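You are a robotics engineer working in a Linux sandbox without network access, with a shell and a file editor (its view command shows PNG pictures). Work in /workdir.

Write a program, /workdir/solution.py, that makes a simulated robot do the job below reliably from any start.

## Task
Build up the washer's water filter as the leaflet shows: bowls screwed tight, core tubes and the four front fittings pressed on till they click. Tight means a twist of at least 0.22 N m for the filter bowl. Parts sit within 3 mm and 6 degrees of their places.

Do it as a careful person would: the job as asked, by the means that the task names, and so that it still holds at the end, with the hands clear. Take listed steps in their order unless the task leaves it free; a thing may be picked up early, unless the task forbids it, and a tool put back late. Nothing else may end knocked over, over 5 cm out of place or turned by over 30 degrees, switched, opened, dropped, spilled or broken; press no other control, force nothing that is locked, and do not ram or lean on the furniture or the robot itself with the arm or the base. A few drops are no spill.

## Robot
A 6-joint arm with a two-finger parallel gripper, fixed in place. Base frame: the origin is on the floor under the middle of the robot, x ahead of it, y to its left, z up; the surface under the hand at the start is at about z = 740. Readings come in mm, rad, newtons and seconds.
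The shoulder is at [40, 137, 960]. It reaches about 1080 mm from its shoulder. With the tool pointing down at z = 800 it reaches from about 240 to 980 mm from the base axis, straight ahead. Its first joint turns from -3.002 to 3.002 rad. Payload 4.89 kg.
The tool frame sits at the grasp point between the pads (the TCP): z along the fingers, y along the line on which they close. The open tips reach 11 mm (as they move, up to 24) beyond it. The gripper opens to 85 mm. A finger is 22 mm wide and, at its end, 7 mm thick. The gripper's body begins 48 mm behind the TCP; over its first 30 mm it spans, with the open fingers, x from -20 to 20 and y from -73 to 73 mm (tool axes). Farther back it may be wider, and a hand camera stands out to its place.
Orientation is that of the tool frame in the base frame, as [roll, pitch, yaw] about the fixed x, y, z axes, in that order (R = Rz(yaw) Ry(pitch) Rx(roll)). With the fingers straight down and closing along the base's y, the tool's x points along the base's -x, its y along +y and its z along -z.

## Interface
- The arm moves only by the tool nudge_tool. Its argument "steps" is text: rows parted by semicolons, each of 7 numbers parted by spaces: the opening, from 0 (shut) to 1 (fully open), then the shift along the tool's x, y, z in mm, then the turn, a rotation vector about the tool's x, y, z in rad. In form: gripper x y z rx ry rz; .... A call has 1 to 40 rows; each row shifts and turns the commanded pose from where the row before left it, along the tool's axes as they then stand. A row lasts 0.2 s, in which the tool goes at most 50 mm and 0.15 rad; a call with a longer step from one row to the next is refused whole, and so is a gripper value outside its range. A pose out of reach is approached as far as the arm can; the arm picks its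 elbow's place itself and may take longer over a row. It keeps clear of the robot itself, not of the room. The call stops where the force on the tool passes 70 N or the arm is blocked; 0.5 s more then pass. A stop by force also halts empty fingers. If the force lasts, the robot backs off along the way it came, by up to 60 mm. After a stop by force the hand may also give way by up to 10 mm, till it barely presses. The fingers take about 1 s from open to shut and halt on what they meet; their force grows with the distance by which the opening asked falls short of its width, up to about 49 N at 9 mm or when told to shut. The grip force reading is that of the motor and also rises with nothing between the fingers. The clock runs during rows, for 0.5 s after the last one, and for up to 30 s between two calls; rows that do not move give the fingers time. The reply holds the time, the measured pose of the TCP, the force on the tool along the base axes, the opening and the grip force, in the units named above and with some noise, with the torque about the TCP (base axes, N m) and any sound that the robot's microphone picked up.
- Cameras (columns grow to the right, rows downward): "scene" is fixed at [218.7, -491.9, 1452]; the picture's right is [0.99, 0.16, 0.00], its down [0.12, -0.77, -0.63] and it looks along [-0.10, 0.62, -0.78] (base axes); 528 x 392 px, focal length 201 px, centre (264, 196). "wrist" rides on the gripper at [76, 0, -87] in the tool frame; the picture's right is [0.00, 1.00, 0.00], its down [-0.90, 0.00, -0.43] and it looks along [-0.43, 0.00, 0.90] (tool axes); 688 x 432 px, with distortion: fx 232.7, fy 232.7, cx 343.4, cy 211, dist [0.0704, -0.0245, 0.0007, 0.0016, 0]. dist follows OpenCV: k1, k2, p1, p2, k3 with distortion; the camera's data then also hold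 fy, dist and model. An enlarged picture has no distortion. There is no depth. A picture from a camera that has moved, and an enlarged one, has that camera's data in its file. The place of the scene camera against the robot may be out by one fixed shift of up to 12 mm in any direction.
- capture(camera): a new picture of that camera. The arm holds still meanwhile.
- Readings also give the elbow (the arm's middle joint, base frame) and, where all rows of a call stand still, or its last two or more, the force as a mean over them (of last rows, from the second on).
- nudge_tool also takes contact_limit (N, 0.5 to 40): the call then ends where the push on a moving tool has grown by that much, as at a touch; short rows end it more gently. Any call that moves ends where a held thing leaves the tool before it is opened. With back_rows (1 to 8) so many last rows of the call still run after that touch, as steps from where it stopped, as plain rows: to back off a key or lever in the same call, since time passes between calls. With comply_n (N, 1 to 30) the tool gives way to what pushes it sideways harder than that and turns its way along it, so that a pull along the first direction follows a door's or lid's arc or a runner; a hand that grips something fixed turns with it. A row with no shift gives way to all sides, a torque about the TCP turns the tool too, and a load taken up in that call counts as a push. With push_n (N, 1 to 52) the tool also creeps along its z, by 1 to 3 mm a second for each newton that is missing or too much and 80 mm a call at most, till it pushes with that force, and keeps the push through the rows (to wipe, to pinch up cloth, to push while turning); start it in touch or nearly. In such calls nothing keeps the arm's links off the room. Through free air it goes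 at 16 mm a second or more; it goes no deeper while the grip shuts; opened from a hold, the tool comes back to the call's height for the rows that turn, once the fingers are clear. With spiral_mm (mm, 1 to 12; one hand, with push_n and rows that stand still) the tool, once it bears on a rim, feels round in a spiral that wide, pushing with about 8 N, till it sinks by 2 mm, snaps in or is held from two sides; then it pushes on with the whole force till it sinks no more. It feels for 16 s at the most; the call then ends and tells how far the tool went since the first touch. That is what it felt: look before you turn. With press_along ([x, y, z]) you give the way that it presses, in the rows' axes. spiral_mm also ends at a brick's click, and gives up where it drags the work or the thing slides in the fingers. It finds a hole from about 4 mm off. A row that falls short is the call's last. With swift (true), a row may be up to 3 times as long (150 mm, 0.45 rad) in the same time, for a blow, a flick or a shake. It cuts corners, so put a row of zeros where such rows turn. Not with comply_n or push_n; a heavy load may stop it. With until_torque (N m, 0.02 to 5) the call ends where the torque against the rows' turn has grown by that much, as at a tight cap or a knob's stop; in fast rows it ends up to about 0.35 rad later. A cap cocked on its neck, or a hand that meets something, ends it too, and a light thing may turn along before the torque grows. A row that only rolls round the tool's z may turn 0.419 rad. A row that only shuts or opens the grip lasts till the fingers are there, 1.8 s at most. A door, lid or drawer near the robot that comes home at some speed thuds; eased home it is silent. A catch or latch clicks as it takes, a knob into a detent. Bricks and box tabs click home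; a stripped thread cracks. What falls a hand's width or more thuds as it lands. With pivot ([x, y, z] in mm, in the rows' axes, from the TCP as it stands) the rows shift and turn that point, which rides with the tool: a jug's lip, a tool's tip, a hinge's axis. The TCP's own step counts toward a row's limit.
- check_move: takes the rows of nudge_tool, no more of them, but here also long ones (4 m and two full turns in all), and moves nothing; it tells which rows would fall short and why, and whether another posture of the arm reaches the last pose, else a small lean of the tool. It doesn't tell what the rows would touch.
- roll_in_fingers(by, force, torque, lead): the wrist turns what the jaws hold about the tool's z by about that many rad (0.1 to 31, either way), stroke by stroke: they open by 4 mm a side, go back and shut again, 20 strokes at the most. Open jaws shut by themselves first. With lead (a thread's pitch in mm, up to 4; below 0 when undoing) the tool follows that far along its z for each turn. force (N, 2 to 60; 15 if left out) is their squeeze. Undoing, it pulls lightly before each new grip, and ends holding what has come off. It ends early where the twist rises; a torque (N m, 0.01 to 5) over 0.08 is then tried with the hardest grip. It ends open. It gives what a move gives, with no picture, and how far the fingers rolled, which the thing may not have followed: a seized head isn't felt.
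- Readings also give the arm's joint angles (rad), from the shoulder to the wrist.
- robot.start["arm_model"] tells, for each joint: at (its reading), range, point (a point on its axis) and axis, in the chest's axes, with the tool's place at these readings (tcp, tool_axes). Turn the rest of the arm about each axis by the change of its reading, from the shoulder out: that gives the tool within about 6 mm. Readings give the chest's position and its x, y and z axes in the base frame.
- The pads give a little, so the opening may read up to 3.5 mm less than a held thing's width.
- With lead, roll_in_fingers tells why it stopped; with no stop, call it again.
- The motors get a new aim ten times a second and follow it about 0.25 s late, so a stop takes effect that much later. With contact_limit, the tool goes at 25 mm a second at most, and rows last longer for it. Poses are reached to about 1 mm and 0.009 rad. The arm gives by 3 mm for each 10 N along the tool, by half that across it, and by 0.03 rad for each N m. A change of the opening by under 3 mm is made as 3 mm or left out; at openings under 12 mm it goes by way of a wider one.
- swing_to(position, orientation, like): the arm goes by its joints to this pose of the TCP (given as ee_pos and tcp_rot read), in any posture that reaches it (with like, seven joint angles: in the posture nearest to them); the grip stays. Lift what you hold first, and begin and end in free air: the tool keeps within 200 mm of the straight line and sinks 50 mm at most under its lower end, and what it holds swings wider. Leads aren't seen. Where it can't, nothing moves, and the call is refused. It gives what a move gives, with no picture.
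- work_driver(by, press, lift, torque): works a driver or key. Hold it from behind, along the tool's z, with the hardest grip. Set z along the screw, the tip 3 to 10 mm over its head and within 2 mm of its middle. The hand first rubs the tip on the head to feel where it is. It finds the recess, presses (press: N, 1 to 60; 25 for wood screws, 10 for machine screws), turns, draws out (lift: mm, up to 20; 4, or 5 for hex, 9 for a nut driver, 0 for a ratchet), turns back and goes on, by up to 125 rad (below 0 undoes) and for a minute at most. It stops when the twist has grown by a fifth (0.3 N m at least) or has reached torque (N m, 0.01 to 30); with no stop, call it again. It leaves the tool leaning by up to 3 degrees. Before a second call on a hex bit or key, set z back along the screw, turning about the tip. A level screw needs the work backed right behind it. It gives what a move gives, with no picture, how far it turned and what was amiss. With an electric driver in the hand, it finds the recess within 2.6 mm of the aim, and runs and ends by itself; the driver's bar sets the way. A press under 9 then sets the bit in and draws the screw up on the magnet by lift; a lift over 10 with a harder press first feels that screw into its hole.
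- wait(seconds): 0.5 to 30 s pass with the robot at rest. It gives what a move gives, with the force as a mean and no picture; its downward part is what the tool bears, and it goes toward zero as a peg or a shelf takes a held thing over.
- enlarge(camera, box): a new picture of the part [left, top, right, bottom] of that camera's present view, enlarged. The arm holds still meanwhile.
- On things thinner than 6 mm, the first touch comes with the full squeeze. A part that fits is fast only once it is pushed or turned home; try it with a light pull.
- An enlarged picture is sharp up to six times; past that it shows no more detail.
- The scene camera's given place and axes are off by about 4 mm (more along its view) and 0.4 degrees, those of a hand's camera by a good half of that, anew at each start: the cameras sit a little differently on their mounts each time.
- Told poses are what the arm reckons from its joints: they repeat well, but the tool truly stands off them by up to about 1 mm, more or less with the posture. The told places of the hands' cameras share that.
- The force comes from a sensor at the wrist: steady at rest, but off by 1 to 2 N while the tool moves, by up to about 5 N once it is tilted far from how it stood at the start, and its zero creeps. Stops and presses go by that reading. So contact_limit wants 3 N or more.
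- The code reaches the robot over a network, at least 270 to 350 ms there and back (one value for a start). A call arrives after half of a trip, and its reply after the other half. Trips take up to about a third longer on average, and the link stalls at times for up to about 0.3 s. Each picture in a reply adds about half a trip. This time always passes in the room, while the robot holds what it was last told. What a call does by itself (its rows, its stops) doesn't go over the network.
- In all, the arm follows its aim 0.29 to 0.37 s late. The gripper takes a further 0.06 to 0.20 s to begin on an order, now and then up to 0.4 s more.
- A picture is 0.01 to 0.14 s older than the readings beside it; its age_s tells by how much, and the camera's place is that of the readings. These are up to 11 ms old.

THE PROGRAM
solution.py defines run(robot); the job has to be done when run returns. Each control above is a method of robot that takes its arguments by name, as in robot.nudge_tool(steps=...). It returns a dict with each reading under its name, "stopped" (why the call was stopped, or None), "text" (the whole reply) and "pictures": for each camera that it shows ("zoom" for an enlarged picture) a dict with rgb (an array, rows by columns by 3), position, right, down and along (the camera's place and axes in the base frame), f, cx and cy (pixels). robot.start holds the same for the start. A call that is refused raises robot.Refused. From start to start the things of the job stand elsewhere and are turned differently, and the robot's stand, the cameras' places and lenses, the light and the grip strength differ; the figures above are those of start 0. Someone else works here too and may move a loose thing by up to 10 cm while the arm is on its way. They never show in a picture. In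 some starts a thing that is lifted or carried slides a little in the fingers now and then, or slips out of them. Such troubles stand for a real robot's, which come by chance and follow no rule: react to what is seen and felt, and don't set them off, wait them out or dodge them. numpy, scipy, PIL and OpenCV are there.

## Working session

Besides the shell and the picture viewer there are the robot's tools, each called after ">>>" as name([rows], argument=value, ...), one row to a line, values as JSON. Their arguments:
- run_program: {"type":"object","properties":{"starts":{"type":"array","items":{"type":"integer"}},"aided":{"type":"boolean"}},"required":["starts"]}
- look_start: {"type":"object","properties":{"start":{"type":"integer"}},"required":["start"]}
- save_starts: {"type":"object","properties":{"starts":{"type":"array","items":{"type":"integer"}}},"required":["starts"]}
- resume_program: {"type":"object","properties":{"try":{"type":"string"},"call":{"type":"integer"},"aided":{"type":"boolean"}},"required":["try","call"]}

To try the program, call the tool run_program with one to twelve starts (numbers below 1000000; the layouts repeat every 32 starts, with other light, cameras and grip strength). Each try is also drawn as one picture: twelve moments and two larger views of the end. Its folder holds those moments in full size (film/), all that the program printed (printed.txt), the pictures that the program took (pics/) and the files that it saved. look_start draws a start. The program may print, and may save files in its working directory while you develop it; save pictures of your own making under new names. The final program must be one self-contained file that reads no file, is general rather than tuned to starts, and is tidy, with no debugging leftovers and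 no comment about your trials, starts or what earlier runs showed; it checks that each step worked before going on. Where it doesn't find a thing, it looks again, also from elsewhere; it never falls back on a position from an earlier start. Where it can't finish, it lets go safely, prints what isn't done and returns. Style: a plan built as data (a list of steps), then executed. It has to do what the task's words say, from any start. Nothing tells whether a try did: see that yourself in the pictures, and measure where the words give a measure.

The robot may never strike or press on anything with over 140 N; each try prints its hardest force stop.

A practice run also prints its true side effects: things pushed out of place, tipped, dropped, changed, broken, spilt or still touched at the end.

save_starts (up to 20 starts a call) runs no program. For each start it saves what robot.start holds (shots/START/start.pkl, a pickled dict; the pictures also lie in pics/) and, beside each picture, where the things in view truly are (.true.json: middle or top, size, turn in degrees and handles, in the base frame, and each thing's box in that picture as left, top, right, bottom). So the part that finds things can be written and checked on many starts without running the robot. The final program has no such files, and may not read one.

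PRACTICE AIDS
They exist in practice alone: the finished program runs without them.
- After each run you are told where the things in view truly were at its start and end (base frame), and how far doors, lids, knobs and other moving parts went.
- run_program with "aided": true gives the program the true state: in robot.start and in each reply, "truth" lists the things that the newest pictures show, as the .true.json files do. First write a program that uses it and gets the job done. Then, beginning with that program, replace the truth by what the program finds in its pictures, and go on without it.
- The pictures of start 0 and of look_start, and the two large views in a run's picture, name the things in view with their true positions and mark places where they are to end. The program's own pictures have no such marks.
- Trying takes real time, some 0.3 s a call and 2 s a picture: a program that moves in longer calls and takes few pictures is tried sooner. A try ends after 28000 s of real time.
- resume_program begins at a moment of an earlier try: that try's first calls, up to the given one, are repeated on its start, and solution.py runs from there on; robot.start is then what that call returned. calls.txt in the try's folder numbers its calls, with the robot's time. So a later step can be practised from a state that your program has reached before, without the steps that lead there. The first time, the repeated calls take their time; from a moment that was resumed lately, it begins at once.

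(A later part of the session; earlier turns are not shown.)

```bash
cd /workdir; cat src/f_job.py
```

```text
# --------------------------------------------------------------------- the job

TIGHT = 0.35                # N m; the task asks for 0.22 at least
HARDEST_PUSH = 54.0
SURE = 0.2                  # the merit from which a stray part counts as found
BORNE_OUT = 0.4             # the least share of a part's edges that a close picture must show


class Job:
    def __init__(self, robot, plan):
        self.arm, self.scene, self.plan = Arm(robot), Scene(), plan

    # ---- getting about

    def travel(self, place, axes, opening=None):
        """Goes to a pose in free air, over everything that stands on the way."""
        arm = self.arm
        hanging = 20 + (np.linalg.norm(arm.held.surroundings(0), axis=1).max() if arm.held else 5)
        leaning = max(axes[2, 2], arm.axes[2, 2]) > -0.8
        height = self.scene.tallest(arm.aim, place, 380 if leaning else 230) + hanging + 20
        way = way_up(arm.aim, arm.axes, height)
        if way and opening not in (None, arm.opening):
            arm.go(*way)
            way = []
        arm.go(*way, *way_up(place, axes, height)[::-1], (place, axes), opening=opening)

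    def lower(self, depth, step):
        """Goes down by depth at the most; tells whether it touched something."""
        return depth > 0.2 and not self.arm.shift(-depth * UP, step=step, contact_limit=4)

    # ---- looking

    def find_head(self):
        """Finds the head, and calibrates the camera's mount and white on it."""
        for azimuth in (0.4, 0, 0.8, -0.4, 1.2):
            self.travel(SHOULDER + 650 * heading(azimuth) + 90 * UP, tool_axes(azimuth),
                        FULL_OPENING)
            pose, score = spot_head(self.arm.look())
            if score > 0.45 and self.calibrate(pose):
                return
        raise Trouble('the filter head was not found')

    def calibrate(self, pose):
        camera, middle, views = self.arm.camera, bearing(pose), []
        for *offset, yaw in ((0, 0, 950, -2.1), (0, 0, 880, -1.05), (0, -100, 950, 0),
                             (-60, 100, 950, 0), (50, 0, 950, 0), (0, 0, 880, 1.05),
                             (0, 0, 950, 2.1)):
            self.arm.go((on_pose((*pose[:2], middle), offset), tool_axes(middle + yaw)))
            views.append(self.arm.look(head_surroundings(pose)))
        camera.correction = np.zeros(6)
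        values, shares = align(views, MountModel(camera), [*pose, *camera.correction],
                               (10, 10, 0.1, 4, 4, 4, 0.008, 0.008, 0.008),
                               (10, 8, 6, 4, 3, 2, 1, 0.7, 0.7))
        if not np.median(shares) > 0.6:
            return False
        self.scene.head = values[:3]
        paint = on_pose(values, (*NECKS[0], PLATE) + np.mean(PAINT_RADII) * circle(48))
        whites = [view.sample(view.project(paint))[view.sees(paint, self.scene.cylinders())]
                  for view in views]
        camera.gain = (WHITE / np.median(np.concatenate(whites), axis=0)).astype(np.float32)
        return True

    def track_head(self):
        """Measures the head anew from where the hand is: it lies loose on the table."""
        scene = self.scene
        view = self.arm.look(head_surroundings(scene.head))
        parts = scene.parts() + ([self.arm.in_hand()] if self.arm.held else [])
        model = HeadModel(cylinder for part in parts for cylinder in part.cylinders)
        fits = [align([view], model, scene.head, (5, 5, 0.04), windows)
                for windows in ((2, 1.5, 1, 0.7), (12, 8, 6, 4, 3, 2, 1, 0.7))]
        pose, (share,) = max(fits, key=lambda fit: np.nan_to_num(fit[1][0]))
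        if not share > BORNE_OUT:
            raise Trouble('the head is not where it was')
        scene.head = pose

    def survey(self, sideways=0.0):
        """Looks over the table from three arcs and notes every part that is still to go on."""
        scene, views = self.scene, []
        middle = np.arctan2(*(scene.head[:2] - SHOULDER[:2])[::-1]) + sideways
        for distance, tilt, sweep in ((560, 0, np.linspace(0.6, -0.6, 5)),
                                      (710, 0.15, np.linspace(-0.7, 0.7, 6)),
                                      (850, 0.35, np.linspace(0.5, -0.6, 6))):
            for azimuth in middle + sweep:
                self.travel(SHOULDER + distance * heading(azimuth) + 30 * UP,
                            tool_axes(azimuth, tilt), FULL_OPENING)
                views.append(self.arm.look())
        grid = level_grid(scene.head, 560, GRID_STEP)
        first = scene.rim is None
        scene.rim, scene.bare = table_top(views, grid)
        if first:
            scene.leaflet = spot_leaflet(views, grid)
        wanted = [step.kind for step in self.plan if step not in scene.mounted]
        before, scene.loose = scene.loose, []
        for part in find_standing(views, wanted, grid, scene):
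            if first and part.foot[2] in (TRAY, RAIL) or any(
                    other.kind is part.kind and other.lean == 0
                    and np.linalg.norm(other.foot[:2] - part.foot[:2]) < 4 for other in before):
                scene.loose.append(part)
        for kind in dict.fromkeys(wanted):
            self.round_up(kind, wanted.count(kind), views, grid)

    def round_up(self, kind, count, views, grid):
        """Goes after the parts of a kind that have left their places, until it has this many."""
        scene, doubtful = self.scene, []
        for guess, least in ((lambda: guesses_below(views, kind, grid, scene, 6), SURE / 2),
                             (lambda: guesses_on_head(views, kind, scene), SURE)):
            if len(scene.loose_of(kind)) == count:
                return
            for merit, hint in find_strays(views, guess(), scene)[:count + 2]:
                if merit > 0.02 and len(scene.loose_of(kind)) < count and scene.has_room_for(hint):
                    merit, part = self.examine(hint)
                    if merit > SURE:
                        scene.loose.append(part)
                    elif merit > least:
                        doubtful.append((merit, part))
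        if doubtful and not scene.loose_of(kind):
            scene.loose.append(best_first(doubtful)[0][1])

    def examine(self, hint):
        """Looks from four sides at where a part may be; gives a merit and how it rests there."""
        scene, views, points = self.scene, [], self.scene.obstacles()
        for amiss in (-1.7, -0.6, 0.6, 1.7):
            tool = tool_axes(bearing(hint.middle) + amiss)
            wanted, head = hint.middle + 80 * tool[:, 0], on_pose(scene.head, (0, 0, 0))
            wanted[2] = head[2] = max(scene.tallest(wanted, head), wanted[2] + 50) + 45
            for tcp in np.linspace(wanted, head, 21):
                if within_reach(tcp, tool) and clearance(points, tcp, tool, FULL_OPENING) > 14:
                    break
            self.travel(tcp, tool, FULL_OPENING)
            views.append(self.arm.look(hint.middle + 80 * circle(8)))
        groups = guesses_below(views, hint.kind, level_grid(hint.middle, 75, GRID_STEP), scene, 2)
        fits = find_strays(views, [[hint], *groups], scene)
        if not fits:
            return 0.0, None
        part = right_way_round(views, fits[0][1])
        standing = part.lean < 0.05 and abs(stood(part).foot[2] - part.foot[2]) < 3
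        return fits[0][0], stood(part) if standing else part

    def refit_loose(self, part, view):
        """Updates a loose part from a close view, which must bear it out."""
        fitted, share = fit_part([view], part, self.scene.cylinders(besides=part),
                                 (4, 4, 0.1, *RIGID), CLOSE_WINDOWS)
        if not share > BORNE_OUT:
            raise Trouble(f'the {part.kind.name} is not where it was')
        part.foot = np.array([*fitted.foot[:2], part.foot[2]])

    def check_neighbours(self, view):
        """Makes sure that the loose parts in full view are where they were noted."""
        for part in self.scene.loose:
            hiding = self.scene.cylinders(besides=part)
            _, share = fit_part([view], part, hiding, (2, 2, 1, *RIGID), (2, 1.5, 1))
            if view.sees(part.surroundings(3), hiding).mean() > 0.9 and share < 0.33:
                raise Trouble(f'the {part.kind.name} is not where it was')

    def refit_held(self):
        """Measures how the part sits in the fingers; it may have slid down in them."""
        arm, part = self.arm, self.arm.in_hand()
        sliding = part.moved(-12 * UP, np.eye(3))
        view = arm.look(np.concatenate([part.surroundings(8), sliding.surroundings(8)]))
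        fits = [fit_part([view], part.moved(slide * arm.tool[:, 2], np.eye(3)), (),
                         (part.kind.play, 2 * part.kind.play, 3, 0.003, 0.003), CLOSE_WINDOWS[1:],
                         frame=arm.tool, pivot=np.mean(part.kind.grip))
                for slide in (0, 5, 10, 15, 20)]
        part, share = max(fits, key=lambda fit: np.nan_to_num(fit[1]))
        if not share > BORNE_OUT:
            raise Trouble(f'the {part.kind.name} sits askew in the fingers')
        arm.held = part.relative_to(arm.tcp, arm.tool)

    def inspect(self, step):
        """How high the step's part stands on its place; None if it is not seen there."""
        scene = self.scene
        scene.mounted = [other for other in scene.mounted if other is not step] + [step]
        top = max(step.home + step.kind.height, step.entry) + 10
        for offset in ((0, 0, 40), (40, 0, 70), (-40, 0, 70)):
            axes = self.axes_over(step)
            self.travel(scene.in_place(step, top).foot + offset @ turn(scene.head[2] * UP).T, axes)
            self.track_head()
            view = self.arm.look(scene.in_place(step, step.home + 6).surroundings(14))
            fits = [fit_part([view], scene.in_place(step, height), scene.cylinders(besides=step),
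                             (step.kind.play, step.kind.play, 3, *RIGID), CLOSE_WINDOWS[1:])
                    for height in step.home + np.array([0, 8, 16])]
            part, share = max(fits, key=lambda fit: np.nan_to_num(fit[1]))
            if share > BORNE_OUT and (step.kind is TUBE or colour_match([view], part) > 0.1):
                return part.foot[2]
        scene.mounted.remove(step)
        return None

    def axes_over(self, step, angle=0.0):
        """Upright axes of the hand over a place, with the camera before the head if it can be."""
        part, points = self.scene.in_place(step), self.scene.obstacles(besides=step)
        points = points[(np.linalg.norm(points[:, :2] - part.foot[:2], axis=1) > 35)
                        & (points[:, 2] > NECK_TOP + 5)]
        options = []
        for amiss in sorted(np.radians(np.arange(-180, 180, 5)), key=abs):
            tool = tool_axes(self.scene.head[2] + np.pi / 2 + angle + amiss)
            tcp = grasp_point(part, tool)
            if abs(arm_posture(tcp, tool)[0]) < ROLL_LIMIT - 0.05:
                room = clearance(points, tcp, tool, step.kind.width + GAP)
                options.append((min(room, 6) - 2 * abs(amiss), tool))
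        return max(options, key=lambda option: option[0])[1]

    # ---- taking and putting down

    def fetch(self, kind):
        """Takes a part along its axis, first freeing it or standing it up if need be."""
        arm, scene = self.arm, self.scene
        for _ in range(8):
            for sideways in (0.12, -0.12):
                if not scene.loose_of(kind):
                    self.survey(sideways)
            if not scene.loose_of(kind):
                raise Lost(f'no {kind.name} was found')
            part, ways = choose_part(kind, scene)
            self.take(part, ways)
            if part.kind is kind and arm.held.axes[2, 2] < -0.995:
                return
            merit, laid = 1.0, self.put_down(stand_up=ways is grips_on)
            if part.lean > 0:
                merit, laid = self.examine(laid)
            if merit > SURE / 2:
                scene.loose.append(laid)
        raise Trouble(f'the {kind.name} would not stand up')

    def take(self, part, ways):
        """Grips a loose part and lifts it, in another way if the fingers meet something."""
        arm, scene = self.arm, self.scene
        for _ in range(4):
            if self.close_on(part, *self.hover(part, ways)):
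                scene.loose.remove(part)
                arm.shift(25 * UP, step=8)
                return
            tips = [(0, side * (arm.opening / 2 + 4), fingertip(arm.opening)) for side in (-1, 1)]
            scene.fixtures.append(arm.tcp + tips @ arm.tool.T)
            arm.shift(headroom(part) * approach(arm.axes), step=8)
        raise Trouble(f'the fingers do not get at the {part.kind.name}')

    def hover(self, part, ways):
        """Brings the open fingers just over a loose part, looking at it on the way.

        Gives the way from the part's foot to where the TCP is to take it, and its width there."""
        arm, scene = self.arm, self.scene
        for look in (True, False):
            grip = choose_grip(part, ways, scene)
            if grip is None:
                raise Trouble(f'no way to take the {part.kind.name}')
            offset, rise = grip.tcp - part.foot, headroom(part) * approach(grip.tool)
            over = grip.tcp + rise
            height = max(over[2] + 40, scene.tallest(over, over) + 45)
            self.travel(*way_up(over, grip.tool, height)[-1], grip.opening)
            if look:
                view = arm.look()
                self.refit_loose(part, view)
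                self.check_neighbours(view)
                if part.lean > 0 or part.foot[2] != RAIL:
                    break
                scene.fixtures.append(rail_under(view, part))
        if not arm.move((part.foot + offset + rise, grip.tool), step=5, contact_limit=4):
            raise Trouble(f'something is in the way over the {part.kind.name}')
        self.refit_loose(part, arm.look(part.surroundings(14)))
        return offset, grip.width

    def close_on(self, part, offset, width):
        """Goes down round the part and shuts the fingers; tells whether they hold it."""
        arm, grasp = self.arm, part.foot + offset
        arm.move((grasp + headroom(part) * approach(arm.axes), arm.axes))
        if not arm.move((grasp, arm.axes), step=3, contact_limit=4):
            if arm.tcp[2] > grasp[2] + 3:
                return False
            grasp[2] = arm.tcp[2] + fingertip(width) - fingertip(arm.opening)
        self.refit_loose(part, arm.look(part.surroundings(10)))
        grasp[:2] = (part.foot + offset)[:2]
        arm.shift(grasp - arm.tcp, step=3, contact_limit=6)
        return arm.clasp(part, width)

    def put_down(self, stand_up):
        """Puts the held part on the table, as upright as can be or as it hangs; gives it there."""
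        arm = self.arm
        axis = arm.held.axes[:, 2] if stand_up else UP @ arm.axes
        _, tilt = resting_tilt(np.arctan2(-axis[0], -axis[2]))
        tcp, tool = choose_rest(arm.held, tilt, self.scene, near=arm.tcp)
        self.travel(tcp + 35 * UP, tool)
        if not self.lower(55, step=2):
            raise Trouble('the table was not felt')
        part = arm.in_hand()
        arm.let_go()
        arm.shift(headroom(part) * UP, step=8)
        return stood(part) if part.lean < 0.1 else part

    # ---- mounting

    def line_up(self, step, gap):
        """Measures head and held part, and holds the part's foot a gap over its entry."""
        self.refit_held()
        self.track_head()
        self.centre(step, step.entry + gap)

    def centre(self, step, height):
        for _ in range(2):
            error = self.scene.in_place(step, height).foot - self.arm.in_hand().foot
            if np.linalg.norm(error[:2]) > 0.4 or abs(error[2]) > 1:
                if not self.arm.shift(error, step=4, contact_limit=4):
                    return

    def bring(self, step):
        """Carries the held part over its place and lowers it until it rests."""
        arm, axes = self.arm, self.axes_over(step)
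        self.travel(self.scene.in_place(step, step.entry + 32).foot - axes @ arm.held.foot, axes)
        self.line_up(step, 4)
        arm.heard = ''
        if step.fastening == 'lay':
            self.line_up(step, 4)
            if not self.lower(10, step=1):
                raise Trouble('the neck was not felt')
            self.centre(step, arm.in_hand().foot[2])
            return
        for feel_round in (False, True):
            if feel_round:
                arm.shift((step.entry + 12 - min(arm.in_hand().foot[2], step.entry)) * UP, step=4)
                self.line_up(step, 3)
            if self.slide_on(step):
                return
        arm.rest(3, push_n=8, spiral_mm=3)
        if not self.slide_on(step):
            raise Trouble(f'the {step.kind.name} does not go onto its place')

    def slide_on(self, step):
        """Lowers the part, slowly at each rim, until it rests; tells whether it got past them."""
        last_rim = NECK_TOP if step.fastening == 'screw' else step.entry
        stages = [(step.entry - 4, 1.2), (step.home + 5, 4), (step.home - 3, 1.2)]
        if step.fastening == 'screw':
            stages[1] = (last_rim + 3, 4)
        enough = last_rim - 1.5 if step.fastening == 'screw' else step.home + 5
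        for height, pace in stages:
            while self.lower((before := self.arm.in_hand().foot[2]) - height, pace):
                reached = self.arm.in_hand().foot[2]
                if reached < enough or before - reached < 1:
                    return reached < enough
        return True

    def press(self, force, depth):
        """Pushes down in short steps, giving way sideways, until a click, a force or a depth."""
        arm = self.arm
        unloaded, start = arm.force, arm.tcp[2]
        while 'snap' not in arm.heard and arm.force[2] < force and start - arm.tcp[2] < depth:
            sideways = (0.12 * (arm.force - unloaded)[:2]).clip(-1, 1)
            if not arm.shift(np.array([*sideways, -2]), step=1.2):
                break

    def screw(self):
        """Turns the bowl that is between the fingers down its thread until it is tight."""
        for _ in range(3):
            self.arm.roll(by=24, force=25, torque=TIGHT, lead=3)
            if 'torque asked' in self.arm.reading['text']:
                return True
        return False

    def fasten(self, step):
        """Fastens the held part and leaves it; tells whether the fastening was felt to take."""
        arm, fast = self.arm, True
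        if step.fastening == 'click':
            self.press(HARDEST_PUSH, depth=8)
            fast = 'snap' in arm.heard
        elif step.fastening == 'slip':
            self.press(8, depth=6)
        arm.let_go()
        self.scene.mounted.append(step)
        if step.fastening == 'screw':
            fast = self.screw()
        arm.shift(headroom(self.scene.in_place(step)) * UP, step=8)
        return self.push_ring_down(step) if step.fastening == 'lay' else fast

    def press_from_above(self, step, height):
        """Presses on a part's top with the shut fingertips; tells whether it clicked."""
        arm = self.arm
        top = self.scene.in_place(step, height + step.kind.height + fingertip(0)).foot
        self.travel(top + 15 * UP, self.axes_over(step), 0)
        arm.heard = ''
        self.lower(20, step=2)
        self.press(HARDEST_PUSH, depth=height - step.home + 4)
        arm.shift(30 * UP, step=8)
        return 'snap' in arm.heard

    def push_ring_down(self, step):
        """Strokes a ring down its neck with both fingertips; tells whether they got down."""
        arm, opening = self.arm, 2 * NECK_RADIUS + 2.5
        home = self.scene.in_place(step, step.home + 4 + fingertip(opening)).foot
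        for angle in np.radians((0, 90, 45, -45)):
            self.travel(home + 35 * UP, self.axes_over(step, angle), opening)
            for _ in range(3):
                self.lower(arm.aim[2] - home[2] + 1, step=2)
                if arm.tcp[2] < home[2] + 2:
                    arm.shift(35 * UP, step=8)
                    return True
                self.press(7, depth=3)
            arm.shift(20 * UP, step=8)
        return False

    def take_hold(self, step, height):
        """Grips a part that stands on its place again."""
        arm, part, axes = self.arm, self.scene.in_place(step, height), self.axes_over(step)
        grasp = grasp_point(part, axes)
        self.travel(grasp + headroom(part) * UP, axes, step.kind.width + GAP)
        if self.lower(headroom(part), step=3) and arm.tcp[2] > grasp[2] + 3:
            raise Trouble(f'the fingers met something beside the {step.kind.name}')
        if not arm.clasp(part, step.kind.width):
            raise Trouble(f'the fingers did not close on the {step.kind.name}')
        self.scene.mounted.remove(step)

    def advance(self, step, height):
        """Mounts a part, or has another go at one that stands at this height on its place."""
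        if height is None:
            self.fetch(step.kind)
        elif step.fastening == 'lay':
            return self.push_ring_down(step)
        elif step.fastening == 'click':
            return self.press_from_above(step, height)
        else:
            self.take_hold(step, height)
        if height is None or step.fastening == 'slip':
            self.bring(step)
        return self.fasten(step)

    def carry_out(self, step):
        """Does one step and checks it; tells whether it is done."""
        height, fast, troubled, searches = None, False, False, 0
        for _ in range(8):
            try:
                if troubled:
                    height, troubled = self.recover(step), False
                fast = self.advance(step, height) or (fast and height is not None)
                height = self.inspect(step)
                if height is None:
                    raise Trouble(f'the {step.kind.name} is not on its place')
                if fast and height < step.home + 3:
                    return True
                print(f'{step}: not home yet')
            except Trouble as trouble:
                print(f'{step}: {trouble}')
                troubled, searches = True, searches + isinstance(trouble, Lost)
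                if searches == 2:
                    break
        return False

    def recover(self, step):
        """Frees the hand and finds everything anew; gives the height of a part on its place."""
        self.stand_off()
        try:
            self.track_head()
        except Trouble:
            self.scene.head = spot_head(self.arm.look())[0]
            self.track_head()
        height = self.inspect(step)
        self.survey()
        return height

    def stand_off(self):
        """Leaves the hand empty and open, high over the head."""
        arm, head = self.arm, self.scene.head
        arm.shift(20 * UP, step=5)
        if arm.held:
            self.put_down(stand_up=arm.held.axes[2, 2] < -0.995)
        if head is not None:
            self.travel(on_pose(head, (0, 0, 1000)), tool_axes(bearing(head)), FULL_OPENING)

    def finish(self):
        for _ in range(3):
            try:
                return self.stand_off()
            except Trouble as trouble:
                print(f'clearing the hand: {trouble}')


def head_surroundings(pose):
    return on_pose(pose, [(x, y, PLATE) for x in (-145, 145) for y in (-78, 78)])
```

```bash
cd /workdir; cat src/e_scene.py
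```

```text
# ----------------------------------------------------------- what stands where

@dataclass(frozen=True)
class Step:
    """One part to go onto the head."""
    kind: Kind
    spot: tuple             # its place, along the head's x and y
    entry: float            # the height of its foot as it meets what it goes onto
    home: float             # the height of its foot in the end
    fastening: str          # 'lay', 'slip', 'click' or 'screw'

    def __str__(self):
        return f'{self.kind.name} at {self.spot[0]:+.0f} mm along the head'


class Scene:
    """What is known of the head, the parts on it and the things that stand about."""

    def __init__(self):
        self.head = None
        self.leaflet = None
        self.mounted = []   # the steps whose parts are on the head
        self.loose = []     # the parts that stand or lie about
        self.fixtures = []  # points on rails, and on whatever else the fingertips met
        self.rim = None     # the lines that bound the table
        self.bare = None    # places on it where nothing is

    def in_place(self, step, height=None):
        return Part(step.kind, on_pose(self.head, (*step.spot, height or step.home)))

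    def parts(self, besides=None):
        return [part for part in self.loose if part is not besides] + [
            self.in_place(step) for step in self.mounted if step is not besides]

    def loose_of(self, kind):
        return [part for part in self.loose if part.kind is kind]

    def cylinders(self, besides=None):
        return head_cylinders(self.head) + [
            cylinder for part in self.parts(besides) for cylinder in part.cylinders]

    def over_plate(self, points):
        return (abs(seen_from(self.head, points)[..., :2]) < PLATE_HALF).all(-1)

    def on_table(self, points):
        """Which of the points lie over the table, and not behind the leaflet."""
        within = (points[..., :2] @ self.rim[:, :2].T + self.rim[:, 2] < 10).all(-1)
        if self.leaflet is None:
            return within
        along, behind, _ = np.moveaxis(seen_from(self.leaflet, points), -1, 0)
        return within & ((behind < 0) | (abs(along) > LEAFLET_HALF + behind))

    def explains(self, points):
        """Which of the points lie in a known part, or where no part can be."""
        return np.any([~self.on_table(points), *(part.covers(points) for part in self.parts())], 0)

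    def depth(self, points):
        """How deep the deepest of these points lies in the table, the plate or a known part."""
        local = seen_from(self.head, points)
        depths = [TABLE - points[:, 2], ([*PLATE_HALF, PLATE] - abs(local)).min(1)]
        for part in self.parts():
            local = (points - part.foot) @ part.axes
            out, up = np.linalg.norm(local[:, :2], axis=1), local[:, 2]
            depths += [np.min([radius - out, up - low, high - up], axis=0)
                       for low, high, radius in part.kind.body]
        return np.max(depths)

    def has_room_for(self, part):
        """Whether a further part could rest like this: not afloat, sunk or within another."""
        return (self.on_table(part.middle)
                and (part.bottom < RAIL + 8 or self.over_plate(part.middle))
                and self.depth(part.skin) < 5
                and not any(other.covers(part.middle) for other in self.parts()
                            if RING not in (other.kind, part.kind) or other.kind is part.kind))

    def work(self, besides=None):
        """Points on the head, the parts and their fixtures."""
        plate = np.mgrid[-1:1:28j, -1:1:15j, 1:2].reshape(3, -1).T * [*PLATE_HALF, PLATE - 3.5]
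        points = [on_pose(self.head, plate), *self.fixtures]
        for foot, axes, low, high, radius in self.cylinders(besides):
            points += [foot + (height * UP + radius * circle(20)) @ axes.T
                       for height in (*np.arange(high + 3, low, -9), low)]
            points.append(foot + (high * UP + radius / 2 * circle(8)) @ axes.T)
        return np.concatenate(points)

    def obstacles(self, besides=None):
        """Points on everything that the hand has to keep off."""
        if self.leaflet is None:
            return self.work(besides)
        along, height = np.mgrid[-LEAFLET_HALF:LEAFLET_HALF:41j, TABLE:LEAFLET_TOP:34j]
        sheet = np.dstack([along, LEAFLET_SLOPE * (height - TABLE), height]).reshape(-1, 3)
        return np.concatenate([self.work(besides), on_pose(self.leaflet, sheet)])

    def tallest(self, start, end, within=230):
        """The height of the tallest work near the way from start to end."""
        if self.head is None:
            return TABLE + 200
        points, way = self.work(), end[:2] - start[:2]
        offsets = points[:, :2] - start[:2]
        along = (offsets @ way / (way @ way + 1e-9)).clip(0, 1)
        near = np.linalg.norm(offsets - along[:, None] * way, axis=1) < within
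        return points[near, 2].max(initial=PLATE)

    def free_places(self, near):
        """Bare places on the table that are easily reached and have room, the nearest first."""
        places = self.bare[abs(np.linalg.norm(self.bare - SHOULDER[:2], axis=1) - 640) < 160]
        for part in self.loose:
            places = places[np.linalg.norm(places - part.middle[:2], axis=1) > 110]
        return places[np.linalg.norm(places - near[:2], axis=1).argsort()]


# ------------------------------------------------------------ planning the hand

def clearance(points, tcp, tool, opening):
    """How far hand and wrist stay from these points, and all but the fingers from the table.

    More than 15 mm counts as 15."""
    local = (points[np.linalg.norm(points - tcp, axis=1) < 200] - tcp) @ tool
    boxes, bends = hand_boxes(opening), wrist_links(tcp, tool[:, 2])[1]
    outside = np.maximum(boxes[:, :1] - local, local - boxes[:, 1:]).clip(0)
    return min(np.linalg.norm(outside, axis=2).min(initial=15),
               lowest(boxes[6:], tcp, tool) - TRAY, bends[:, 2].min() - WRIST_RADIUS - TRAY,
               np.linalg.norm(points - bends[:, None], axis=2).min(initial=999) - WRIST_RADIUS)


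def lowest(boxes, tcp, tool):
    """The height of the lowest corner of these boxes of the hand."""
    return tcp[2] + (boxes * tool[2]).min(1).sum(1).min()


def grasp_point(part, tool, slide=0.0):
    """Where the TCP goes to take a part with the hand turned like this.

    slide shifts the grip towards the part's foot."""
    low, high = part.kind.grip
    half, axis = (high - low) / 2, part.axes[:, 2]
    cosine, sine = -axis @ tool[:, 2], axis @ tool[:, 0]
    dip = max(half * abs(cosine) + 11 * abs(sine) - half, 0) * (1 if cosine > -0.5 else -1)
    tcp = (part.foot + (low + half + dip - slide) * axis + part.kind.beside * tool[:, 1]
           - (fingertip(part.kind.width) - half) * tool[:, 2])
    if part.lean > 0.5 and abs(sine) > 0.4:
        overshoot = half * abs(sine) + 11 * abs(cosine) - min(part.kind.width / 2 - 1, 8)
        tcp -= max(overshoot, 0) * unit(tool[:, 2] + cosine * axis)
    return tcp


def resting_tilt(tilt):
    """For a grip at this tilt to a part's axis: the quarter turns that the part is off upright
    when it is put down as near to upright as the table allows, and the hand's tilt then."""
    return next((abs(quarters), tilt + quarters * np.pi / 2) for quarters in (0, 1, -1, 2, -2)
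                if LEAST_TILT < tilt + quarters * np.pi / 2 < MOST_TILT)


def headroom(part):
    """How far the hand rises from a grip until its fingertips are well over the part."""
    kind = part.kind
    return 10 + (kind.height - kind.grip[0] if part.lean < 0.2
                 else np.hypot(kind.height * part.axes[2, 2], 2 * kind.radius))


def approach(tool):
    """The way out of a grip: the steepest that keeps a part between the fingers."""
    return unit(UP - tool[2, 1] * tool[:, 1])


@dataclass(frozen=True)
class Grip:
    """A way to take a part."""
    tcp: np.ndarray
    tool: np.ndarray
    width: float            # what lies between the pads
    opening: float          # how wide they are before they shut
    rests: int              # how often the part has to be put down before it can be mounted
    bother: float           # how awkward the grip is otherwise

    @cached_property
    def cost(self):
        lean = np.arccos(np.clip(-self.tool[2, 2], -1, 1))
        roll, _ = arm_posture(self.tcp, self.tool)
        return 20 * self.rests + self.bother + 12 * lean + 2 * abs(roll)


def grips_on(part):
    """The grips in which a part can be mounted, or else stood up in a turn or two."""
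    kind = part.kind
    tilts = [0.15 * count for count in range(-17, 16) if abs(count) != 1] + [np.pi]
    for way in (part, part.reversed()) if kind.reversible else (part,):
        frame = turn(np.arctan2(*way.axes[1::-1, 2]) * UP) @ turn([0, way.lean, 0])
        slides = (0, 15, 30) if kind.height > 60 and way.lean > 0.5 else (0,)
        for tilt, spin in product(tilts, np.radians(np.arange(0, 360, 6))):
            tool = frame @ tool_axes(spin, tilt)
            if -tool[2, 2] > np.cos(LEAST_TILT) and abs(tool[2, 1]) < 0.5:
                rests = 1 + resting_tilt(tilt)[0] if tilt else 0
                bother = 8 * min(abs(tilt), 1.5) + 30 * abs(tool[2, 1]) if tilt else 0
                for slide in slides:
                    yield Grip(grasp_point(way, tool, slide), tool, kind.width, kind.width + GAP,
                               rests, bother + slide / 10)


def pinches_on(part):
    """Grips that only serve to shift a lying part: across its widest cylinder, or end to end."""
    kind, axis = part.kind, part.axes[:, 2]
    low, high, radius = max(kind.body, key=lambda cylinder: cylinder[2])
    holds = [(height, 0, 2 * radius, 0) for height in np.arange(low - 4, high + 5, 6)]
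    holds += [(kind.height / 2, aside, kind.height, np.pi / 2) for aside in (-6, -3, 0, 3, 6)]
    for hold, back, tilt in product(holds, (0, np.pi), (-0.6, -0.3, 0, 0.3, 0.6)):
        height, aside, width, spin = hold
        if abs(axis[2]) < 0.6 and width < FULL_OPENING - GAP and kind is not RING:
            yaw, point = np.arctan2(axis[1], axis[0]) + spin + back, part.foot + height * axis
            depth = (min(point[2] - part.bottom - 2, 8) - 11 * abs(np.sin(tilt))) / np.cos(tilt)
            tool = tool_axes(yaw, tilt)
            tcp = point + aside * heading(yaw) + (depth - fingertip(width)) * tool[:, 2]
            yield Grip(tcp, tool, width, width + 7, 2,
                       abs(height - kind.height / 2) / 4 + abs(aside) + 4 * spin)


def choose_grip(part, ways, scene):
    """The best of the grips that the arm reaches and that are clear of everything; or None."""
    points, best, least = scene.obstacles(besides=part), None, np.inf
    for grip in sorted(ways(part), key=lambda grip: grip.cost):
        if grip.cost - 15 > least:
            break
        tips = lowest(hand_boxes(grip.opening)[:6], grip.tcp, grip.tool)
        if tips > max(part.bottom - 3, TABLE - 2) and within_reach(grip.tcp, grip.tool, rise=60):
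            room = clearance(points, grip.tcp, grip.tool, grip.opening)
            cost = grip.cost + 30 * (room < 2) - room
            if room > 0 and cost < least:
                best, least = grip, cost
    return best


def choose_part(kind, scene):
    """The part to take next and the ways to grip it: one of this kind, or what is in its way."""
    parts = sorted(scene.loose_of(kind),
                   key=lambda part: (part.lean == 0, np.linalg.norm(part.foot - SHOULDER)))
    nearest = sorted(scene.loose, key=lambda other: np.linalg.norm(other.middle - parts[0].middle))
    for ways, part in (*product((grips_on, pinches_on), parts),
                       *product((grips_on, pinches_on), nearest[1:3])):
        if choose_grip(part, ways, scene):
            return part, ways
    raise Trouble(f'no way to take the {kind.name}')


def resting_poses(held, tilt, scene, near):
    """For the free places of the table, poses of the hand at this tilt that put a part there.

    A part that has to lie there points its top at the robot, from where it can be stood up."""
    points = scene.obstacles()
    turns = sorted(np.radians(np.arange(-150, 151, 30)),
                   key=lambda amiss: abs(amiss) + 5 * tool_axes(amiss, tilt)[0] @ held.axes[:, 2])
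    for place in scene.free_places(near)[::50]:
        for amiss in turns:
            tool = tool_axes(bearing(place) + amiss, tilt)
            part = held.moved(np.zeros(3), tool)
            tcp = np.array([*(place - part.middle[:2]), TABLE - part.bottom])
            if (within_reach(tcp, tool, rise=120)
                    and clearance(points, tcp + 15 * UP, tool, FULL_OPENING) > 14):
                yield tcp, tool
                break


def choose_rest(held, tilt, scene, near):
    """The nearest resting pose after which the part can be mounted, or else stood up."""
    poses = list(resting_poses(held, tilt, scene, near))
    if not poses:
        raise Trouble('no free place on the table')
    for pose in poses:
        part = held.moved(*pose)
        grip = choose_grip(part, grips_on, scene)
        if grip and grip.rests <= round(part.lean / (np.pi / 2)) and clearance(
                scene.obstacles(), grip.tcp, grip.tool, grip.opening + 20) > 10:
            return pose
    return poses[0]


def way_up(place, axes, height):
    """Waypoints from a pose up to a height: straight up, then inwards where the reach ends."""
    waypoints, top = [], place
    while top[2] < height and within_reach(top + 5 * UP, axes):
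        top = top + 5 * UP
    if top[2] > place[2]:
        waypoints.append((top, axes))
    if top[2] < height:
        top, inwards = np.array([*top[:2], height]), unit((SHOULDER - top) * [1, 1, 0])
        while arm_posture(top, axes)[1] < 0:
            top = top + 5 * inwards
        waypoints.append((top, axes))
    return waypoints
```

```bash
cd /workdir; cat src/d_arm.py; cat src/c_finding.py
```

```text
# ---------------------------------------------------------------------- moving

class Trouble(Exception):
    """Something did not go as it should."""


class Lost(Trouble):
    """A part is nowhere to be found."""


class Arm:
    """Moves the hand to poses in the base frame and keeps track of the commanded one."""

    def __init__(self, robot):
        self.robot, self.reading = robot, robot.start
        self.camera = Camera(robot.start)
        self.opening = min(robot.start['opening'], FULL_OPENING)
        self.aim, self.axes = self.tcp, self.tool
        self.held = None    # the part in the fingers, in the tool's frame
        self.span = 0.0     # how wide they stood as they shut on it
        self.heard = ''

    @property
    def tcp(self):
        return np.array(self.reading['ee_pos'], float)

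    @property
    def tool(self):
        return measured_axes(self.reading)

    @property
    def force(self):
        return np.array(self.reading['ft_force'], float)

    def in_hand(self):
        return self.held.moved(self.tcp, self.tool)

    def call(self, control, **arguments):
        try:
            return getattr(self.robot, control)(**arguments)
        except self.robot.Refused as refusal:
            raise Trouble(f'{control} was refused: {refusal}') from refusal

    def nudge(self, poses, opening=None, **options):
        """One call with a row for each pose; tells whether it ran to its end."""
        self.opening = self.opening if opening is None else min(opening, FULL_OPENING)
        chain = [(self.aim, self.axes), *poses]
        rows = [(self.opening / FULL_OPENING, *((end - start) @ before),
                 *Rotation.from_matrix(before.T @ after).as_rotvec())
                for (start, before), (end, after) in zip(chain, poses)]
        steps = '; '.join(' '.join(f'{value:.5f}' for value in row) for row in rows)
        self.reading = self.call('nudge_tool', steps=steps, **options)
        self.aim, self.axes = poses[-1]
        text = self.reading['text']
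        stopped = self.reading['stopped'] or 'out of reach' in text
        row = re.search(r'stopped in row (\d+)', text)
        if row and "row's line" in text:
            (start, _), (end, self.axes) = chain[int(row[1]) - 1:int(row[1]) + 1]
            along = unit(end - start + 1e-9)
            self.aim = start + along * ((self.tcp - start) @ along)
        elif stopped or np.linalg.norm(self.aim - self.tcp) > 25:
            self.aim, self.axes, stopped = self.tcp, self.tool, True
        self.listen()
        return not stopped

    def listen(self):
        self.heard += ' '.join(re.findall(r'heard: (.*)', self.reading['text']))
        if self.held and (self.reading['opening'] < self.span - 5
                          or 'left the tool' in self.reading['text']):
            lost, self.held = self.held, None
            raise Trouble(f'the {lost.kind.name} slipped from the fingers')

    def move(self, *waypoints, step=40.0, opening=None, **options):
        """Goes straight from one (place, axes) to the next; tells whether nothing stopped it."""
        poses = [pose for start, end in zip([(self.aim, self.axes), *waypoints], waypoints)
                 for pose in glide(start, end, step)]
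        return all(self.nudge(poses[row:row + 40], opening, **options)
                   for row in range(0, len(poses), 40))

    def shift(self, offset, **options):
        return self.move((self.aim + offset, self.axes), **options)

    def go(self, *waypoints, opening=None):
        """Moves through free air and comes to rest, taking up any drift of the commanded pose."""
        place, axes = goal = waypoints[-1]
        if not self.move(*waypoints, goal, goal, opening=opening):
            raise Trouble(f"the arm was stopped: {self.reading['stopped'] or 'out of reach'}")
        twist = Rotation.from_matrix(axes @ self.tool.T).magnitude()
        if np.linalg.norm(place - self.tcp) > 1.8 or twist > 0.012:
            self.aim, self.axes = self.tcp, self.tool
            self.move(goal, goal, goal)
        if np.linalg.norm(place - self.tcp) > 5:
            raise Trouble('the arm did not get where it was sent')

    def grip(self, opening):
        self.nudge([(self.aim, self.axes)], opening)

    def clasp(self, part, width):
        """Shuts the fingers on this width of a part; opens them again if they find another."""
        before = self.opening
        self.grip(0)
        self.span = self.reading['opening']
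        if abs(self.span - width) > 3.5:
            self.grip(before)
            return False
        self.held = part.relative_to(self.tcp, self.tool)
        if part.kind.reversible and self.held.axes[2, 2] > 0:
            self.held = self.held.reversed()
        self.held.foot[1] -= self.held.middle[1] + part.kind.beside
        if part.kind.beside:
            self.held.foot[0] -= self.held.middle[0]
        return True

    def let_go(self):
        """Eases off until the hand bears on nothing, and opens it."""
        if np.linalg.norm(self.aim - self.tcp) > 1.5:
            self.move((self.tcp + 0.1 * (self.aim - self.tcp), self.axes), step=4)
        self.held = None
        self.grip(self.span + 8.5)

    def rest(self, rows=2, **options):
        return self.nudge([(self.aim, self.axes)] * rows, **options)

    def roll(self, **options):
        self.reading = self.call('roll_in_fingers', **options)
        self.aim, self.axes = self.tcp, self.tool
        self.opening = min(self.reading['opening'], FULL_OPENING)
        self.listen()

    def look(self, points=None):
        """An enlarged picture of these points, or else of the view ahead of the fingers."""
        box = ([int(edge) for edge in np.tile(self.camera.size, 2) * (0.11, 0, 0.89, 0.78)]
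               if points is None else self.camera.box(self.tcp, self.tool, points))
        reply = self.call('enlarge', camera='wrist', box=box)
        return View(self.camera, reply['pictures']['zoom'], self.reading)


# --------------------------------------------------------------- finding parts

HUES = {'red': (3, 12, 0.3, 0.5), 'orange': (36, 9, 0.28, 0.44), 'yellow': (57, 8, 0.25, 0.4),
        'green': (140, 25, 0.06, 0.15), 'blue': (215, 20, 0.15, 0.35),
        'azure': (205, 10, 0.38, 0.58), 'wood': (36, 14, 0.06, 0.12)}
WHITES = {'pale': (0.4, 0.6), 'white': (0.68, 0.88)}
GRID_STEP = 2.5
LEAST_MERIT = 0.08
RIGID = (1e-4, 1e-4)
CLOSE_WINDOWS = (4, 3, 2, 1.5, 1, 0.7)


def ramp(values, none, full):
    return ((values - none) / (full - none)).clip(0, 1)


def likeness(colours, name):
    """How well white-balanced pixels answer to a colour's name, from 0 to 1."""
    colours = (colours / WHITE).astype(np.float32)
    hue, saturation, value = cv2.split(cv2.cvtColor(colours, cv2.COLOR_RGB2HSV))
    if name in WHITES:
        return (ramp(-blueness(colours) / (value + 0.01), 0.09, 0.02) * ramp(saturation, 0.2, 0.12)
                * ramp(value, *WHITES[name]))
    if name == 'black':
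        return ramp(value, 0.85, 0.65) * ramp(saturation, 0.35, 0.2)
    middle, width, pale, full = HUES[name]
    off = abs((hue - middle + 180) % 360 - 180)
    return ramp(off, width + 5, width) * ramp(saturation, pale, full)


def colour_match(views, part, others=()):
    """How much of what the views show of a part's coloured face has its colour."""
    height, radius = part.kind.patch
    points = part.foot + (height * UP + radius * circle(24)) @ part.axes.T
    pixels = np.concatenate([view.sample(view.project(points))[view.sees(points, others)]
                             for view in views])
    return likeness(pixels[None], part.kind.colour).mean() if len(pixels) else 0.0


def levels(kind):
    """The heights at which a loose part may stand."""
    return (TABLE, TRAY, PLATE) + ((RAIL,) if kind is RING else ())


def stood(part):
    """The part exactly upright, on the nearest level."""
    level = min(levels(part.kind), key=lambda level: abs(level - part.foot[2]))
    return Part(part.kind, np.array([*part.foot[:2], level]))


def agreement(views, colour, grid, height):
    """For each place of a level grid, the share of the views that show this colour there."""
    total, count = 0, 0.5
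    for view in views:
        colours, seen = view.from_above(grid, height)
        total, count = total + likeness(colours, colour) * seen, count + seen
    return total / count * (count > 2)


def clutter(views, grid):
    """How sharply the colours change about each place, in the views that are nearest to it."""
    total, count = 0, 0.05
    for view in views:
        colours, seen = view.from_above(grid, TRAY + 10)
        steps = cv2.morphologyEx(np.log(colours + 20), cv2.MORPH_GRADIENT, np.ones((3, 3)))
        distance = np.hypot(np.linalg.norm(grid - view.eye[:2], axis=2), view.eye[2] - TRAY)
        weight = seen * (300 / distance) ** 6
        total, count = total + weight * steps.max(2).clip(0, 0.5), count + weight
    return total / count


def best_first(pairs):
    return sorted(pairs, key=lambda pair: -pair[0])


def peaks(scores, least):
    """The cells at which the scores peak above a least value, the highest first."""
    cells = np.argwhere((scores == maximum_filter(scores, 11)) & (scores > least))
    return sorted(map(tuple, cells), key=lambda cell: -scores[cell])


def coloured_spots(views, kind, grid, scene):
    """Gives (score, standing part) wherever the views agree on a face like this kind's."""
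    height, radius = kind.patch
    distance = np.linalg.norm(level_grid((0, 0), 40, GRID_STEP), axis=2)
    inside, outside = abs(distance - radius) < 2.5, abs(distance - kind.coloured[2] - 6) < 3
    template = inside / inside.sum() - outside / outside.sum()
    spots, known = [], scene.parts()
    for level in levels(kind):
        scores = cv2.filter2D(agreement(views, kind.colour, grid, level + height), -1, template)
        for peak in peaks(scores, 0.15):
            part = Part(kind, np.array([*grid[peak], level]))
            if (scene.over_plate(part.foot) == (level == PLATE)
                    and scene.on_table(part.foot) and not any(map(part.overlaps, known))):
                spots.append((scores[peak], part))
    return best_first(spots)


def coloured_lumps(views, kind, grid, heights, scene):
    """The middles of the lumps of this kind's colour that nothing known explains, best first."""
    low, high, radius = kind.coloured
    size = max(radius, 0.8 * np.hypot((high - low) / 2, radius))
    shares = np.array([agreement(views, kind.colour, grid, height) for height in heights]) ** 4
    level, *cells = np.nonzero(shares > 0.01)
    points = np.column_stack([grid[tuple(cells)], heights[level]])
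    known = scene.explains(points) | scene.over_plate(points) & (kind is BOWL)
    weights = shares[shares > 0.01] * ~known
    flat = np.zeros(grid.shape[:2])
    np.maximum.at(flat, tuple(cells), weights)
    blur = 0.75 * size / GRID_STEP
    scores = gaussian_filter(flat, blur) - gaussian_filter(flat, 2 * blur)
    lumps = [weights * (np.linalg.norm(points[:, :2] - grid[peak], axis=1) < 1.4 * size)
             for peak in peaks(scores, 0.005)]
    return [lump @ points / lump.sum() for lump in lumps if lump.any()]


def busy_places(views, grid, scene):
    """The places where something lies that nothing known explains, the plainest case first."""
    points = np.dstack([grid, np.full(grid.shape[:2], TRAY + 10)])
    known = scene.explains(points) | scene.over_plate(points)
    scores = gaussian_filter(clutter(views, grid) * ~maximum_filter(known, 5), 4)
    return [points[peak] for peak in peaks(scores, 0.25)]


def fit_part(views, part, others, spread, windows, **frame):
    """Refines a part's pose; gives the part and how well the views bear it out."""
    model = PartModel(part, others, **frame)
    values, shares = align(views, model, np.zeros(5), spread, windows)
    shares = shares[~np.isnan(shares)]
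    return model.placed(values), (shares.mean() if len(shares) else np.nan)


def nearest_views(views, part, hiding):
    """Up to five of the views that show the part's place, the nearest first."""
    ends = np.array([part.foot + UP, part.middle, 2 * part.middle - part.foot])
    return sorted((view for view in views if view.sees(ends, hiding).any()),
                  key=lambda view: np.linalg.norm(view.eye - part.foot))[:5]


def find_standing(views, wanted, grid, scene):
    """The likeliest standing parts in the views, as many of each kind as are wanted."""
    hiding, candidates, found = scene.cylinders(), [], []
    for kind in dict.fromkeys(wanted):
        spots = coloured_spots(views, kind, grid, scene)
        for contrast, spot in spots[:16 + 4 * wanted.count(kind)]:
            near = nearest_views(views, spot, hiding)
            if len(near) >= 2:
                part, share = fit_part(near, spot, hiding, (5, 5, 2, *RIGID), (5, 3, 2, 1.5, 1))
                merit = share ** 2 * np.sqrt(contrast * colour_match(near, part, hiding))
                candidates.append((merit * len(near) / (len(near) + 1), part))
    for _, part in best_first(pair for pair in candidates if pair[0] > LEAST_MERIT):
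        missing = wanted.count(part.kind) - sum(other.kind is part.kind for other in found)
        if missing and not any(map(part.overlaps, found)):
            found.append(stood(part))
    return found


def fit_freely(views, guesses, scene, spread, windows):
    """Refines guesses of a part's pose, lean and all; gives (merit, part), the best first."""
    fits, cylinders = [], scene.cylinders()
    for guess in guesses:
        hiding = [cylinder for cylinder in cylinders
                  if np.linalg.norm(cylinder[0] - guess.foot) < 150]
        part, share = fit_part(views, guess, hiding, spread, windows, frame=guess.axes,
                               pivot=np.mean(guess.kind.coloured[:2]))
        if share > 0 and scene.has_room_for(part):
            fits.append((share ** 2 * np.sqrt(colour_match(views, part, hiding)), part))
    return best_first(fits)


def tumbled(kind, middle):
    """Guesses of a part that has its coloured cylinder at this middle, pointing every way."""
    ways = [turn(swing(UP, rise * UP + np.sqrt(1 - rise ** 2) * heading(2.4 * index)))
            for index, rise in enumerate(np.linspace(1, -1, 60))]
    return [Part(kind, middle - 5 * UP - np.mean(kind.coloured[:2]) * axes[:, 2], axes)
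            for axes in ways]


def guesses_below(views, kind, grid, scene, count):
    """Groups of guesses for so many places where a part seems to rest on table or plate."""
    middles = coloured_lumps(views, kind, grid, np.arange(TABLE + 3, PLATE + 60, 6), scene)[:count]
    middles += [place for place in busy_places(views, grid, scene)[:count]
                if all(np.linalg.norm(place - middle) > 12 for middle in middles)]
    return [tumbled(kind, middle) for middle in middles] + [
        [spot] for _, spot in coloured_spots(views, kind, grid, scene)[:2 * count]]


def guesses_on_head(views, kind, scene):
    """Groups of guesses for a part on top of the mounted ones, or for a bowl on the blue plate."""
    if kind is not BOWL:
        heights = np.arange(PLATE + 50, scene.tallest(scene.head, scene.head) + 45, 6)
        lumps = coloured_lumps(views, kind, level_grid(scene.head, 150, GRID_STEP), heights, scene)
        return [tumbled(kind, middle) for middle in lumps[:6]]
    ways = [Part(kind, np.zeros(3), turn(swing(UP, axis))) for axis in (UP, -UP, *circle(24))]
    groups = [[way.moved(on_pose(scene.head, (x, y, PLATE + 2 - way.bottom))
                         - way.middle * [1, 1, 0], np.eye(3))
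               for way in ways for y in np.arange(-64, 65, 16)] for x in np.arange(-128, 129, 16)]
    return [[part for part in group if scene.depth(part.skin) < 8] for group in groups]


def find_strays(views, groups, scene):
    """The best fit from each group of guesses; gives (merit, part), the best first."""
    found = []
    for guesses in filter(None, groups):
        near = nearest_views(views, guesses[0], scene.cylinders())
        if len(near) >= 2:
            rough = fit_freely(near[:4], guesses, scene, (5, 5, 5, 0.2, 0.2), (10, 7, 5, 3))
            guesses = [variant for _, part in rough[:6] for variant in variants(part)]
            found += fit_freely(near, guesses, scene, (3, 3, 3, 0.1, 0.1), (5, *CLOSE_WINDOWS))[:1]
    return best_first(found)


def variants(part):
    """Poses that a rough fit may have missed: slid along the part's axis, or end for end."""
    low, high, _ = part.kind.coloured
    slide = max((high - low) / 5, 4) * part.axes[:, 2]
    return [part, part.reversed(), *(part.moved(way * slide, np.eye(3)) for way in (-1, 1))]


def hollowness(views, part):
    """How much darker than its rim the middle of a part's foot looks, summed over the views."""
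    total = 0.0
    for view in views:
        middle, rim = (view.sample(view.project(
            part.foot + share * part.kind.radius * circle(16) @ part.axes.T)).mean()
            for share in (0.25, 0.85))
        facing = unit(part.foot - view.eye) @ part.axes[:, 2]
        total += max(facing - 0.15, 0) * (0.85 - middle / rim)
    return total


def shine(views, part):
    """How much the brightness varies over a part's thinnest cylinder, summed over the views."""
    low, high, radius = min(part.kind.body, key=lambda cylinder: cylinder[2])
    points = part.foot + ((low + high) / 2 * UP + radius * circle(24)) @ part.axes.T
    return sum(np.log(view.sample(view.project(points)).mean(1) + 20).std() for view in views)


def right_way_round(views, part):
    """Settles which end is a part's foot, where its outline hardly tells."""
    ways = [part, part.reversed()]
    if part.kind.reversible:
        return min(ways, key=lambda way: way.lean)
    if part.kind in (TUBE, CAP):
        return max(ways, key=lambda way: hollowness(views, way))
    if part.kind in (INLET, OUTLET) and abs(part.axes[2, 2]) < 0.5:
        return max(ways, key=lambda way: shine(views, way))
    return part


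def spot_leaflet(views, grid):
    """The pose of the leaflet's lower edge, y running in under it; None if it is not seen."""
    def shape(local):
        within = abs(local[..., 0]) < LEAFLET_HALF
        return within & (abs(local[..., 1] - 10) < 10), within & (abs(local[..., 1] + 10) < 10)

    grid = grid[::2, ::2]
    paper = agreement(views, 'pale', grid, TABLE) - agreement(views, 'wood', grid, TABLE)
    facing = np.arctan2(*grid.mean((0, 1))[::-1]) + np.radians(np.arange(-135, -45, 2))
    pose, score = match_shape(paper, grid, shape, LEAFLET_HALF + 10, facing)
    return pose if score > 0.45 else None


def table_top(views, grid):
    """The lines that bound the table, and its places with plain wood a hand's width around."""
    plain = (agreement(views, 'wood', grid, TABLE) > 0.6) & (clutter(views, grid) < 0.2)
    room = cv2.distanceTransform(np.pad(plain, 1).astype(np.uint8), cv2.DIST_L2, 3)[1:-1, 1:-1]
    return ConvexHull(grid[room * GRID_STEP > 20]).equations, grid[room * GRID_STEP > 55]


def rail_under(view, ring):
    """Points on the rail that a ring lies on: it runs the way of the edges inside the ring."""
    grid = level_grid(ring.foot, 18, 0.5)
    down_y, along_x = np.gradient(view.from_above(grid, ring.foot[2])[0].mean(2))
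    inside = np.linalg.norm(grid - ring.foot[:2], axis=2) < 16
    across = np.angle(((along_x + 1j * down_y)[inside] ** 2).sum()) / 2
    return ring.foot + np.mgrid[-3:4:6, -36:37:4, :1].reshape(3, -1).T @ turn(across * UP).T
```

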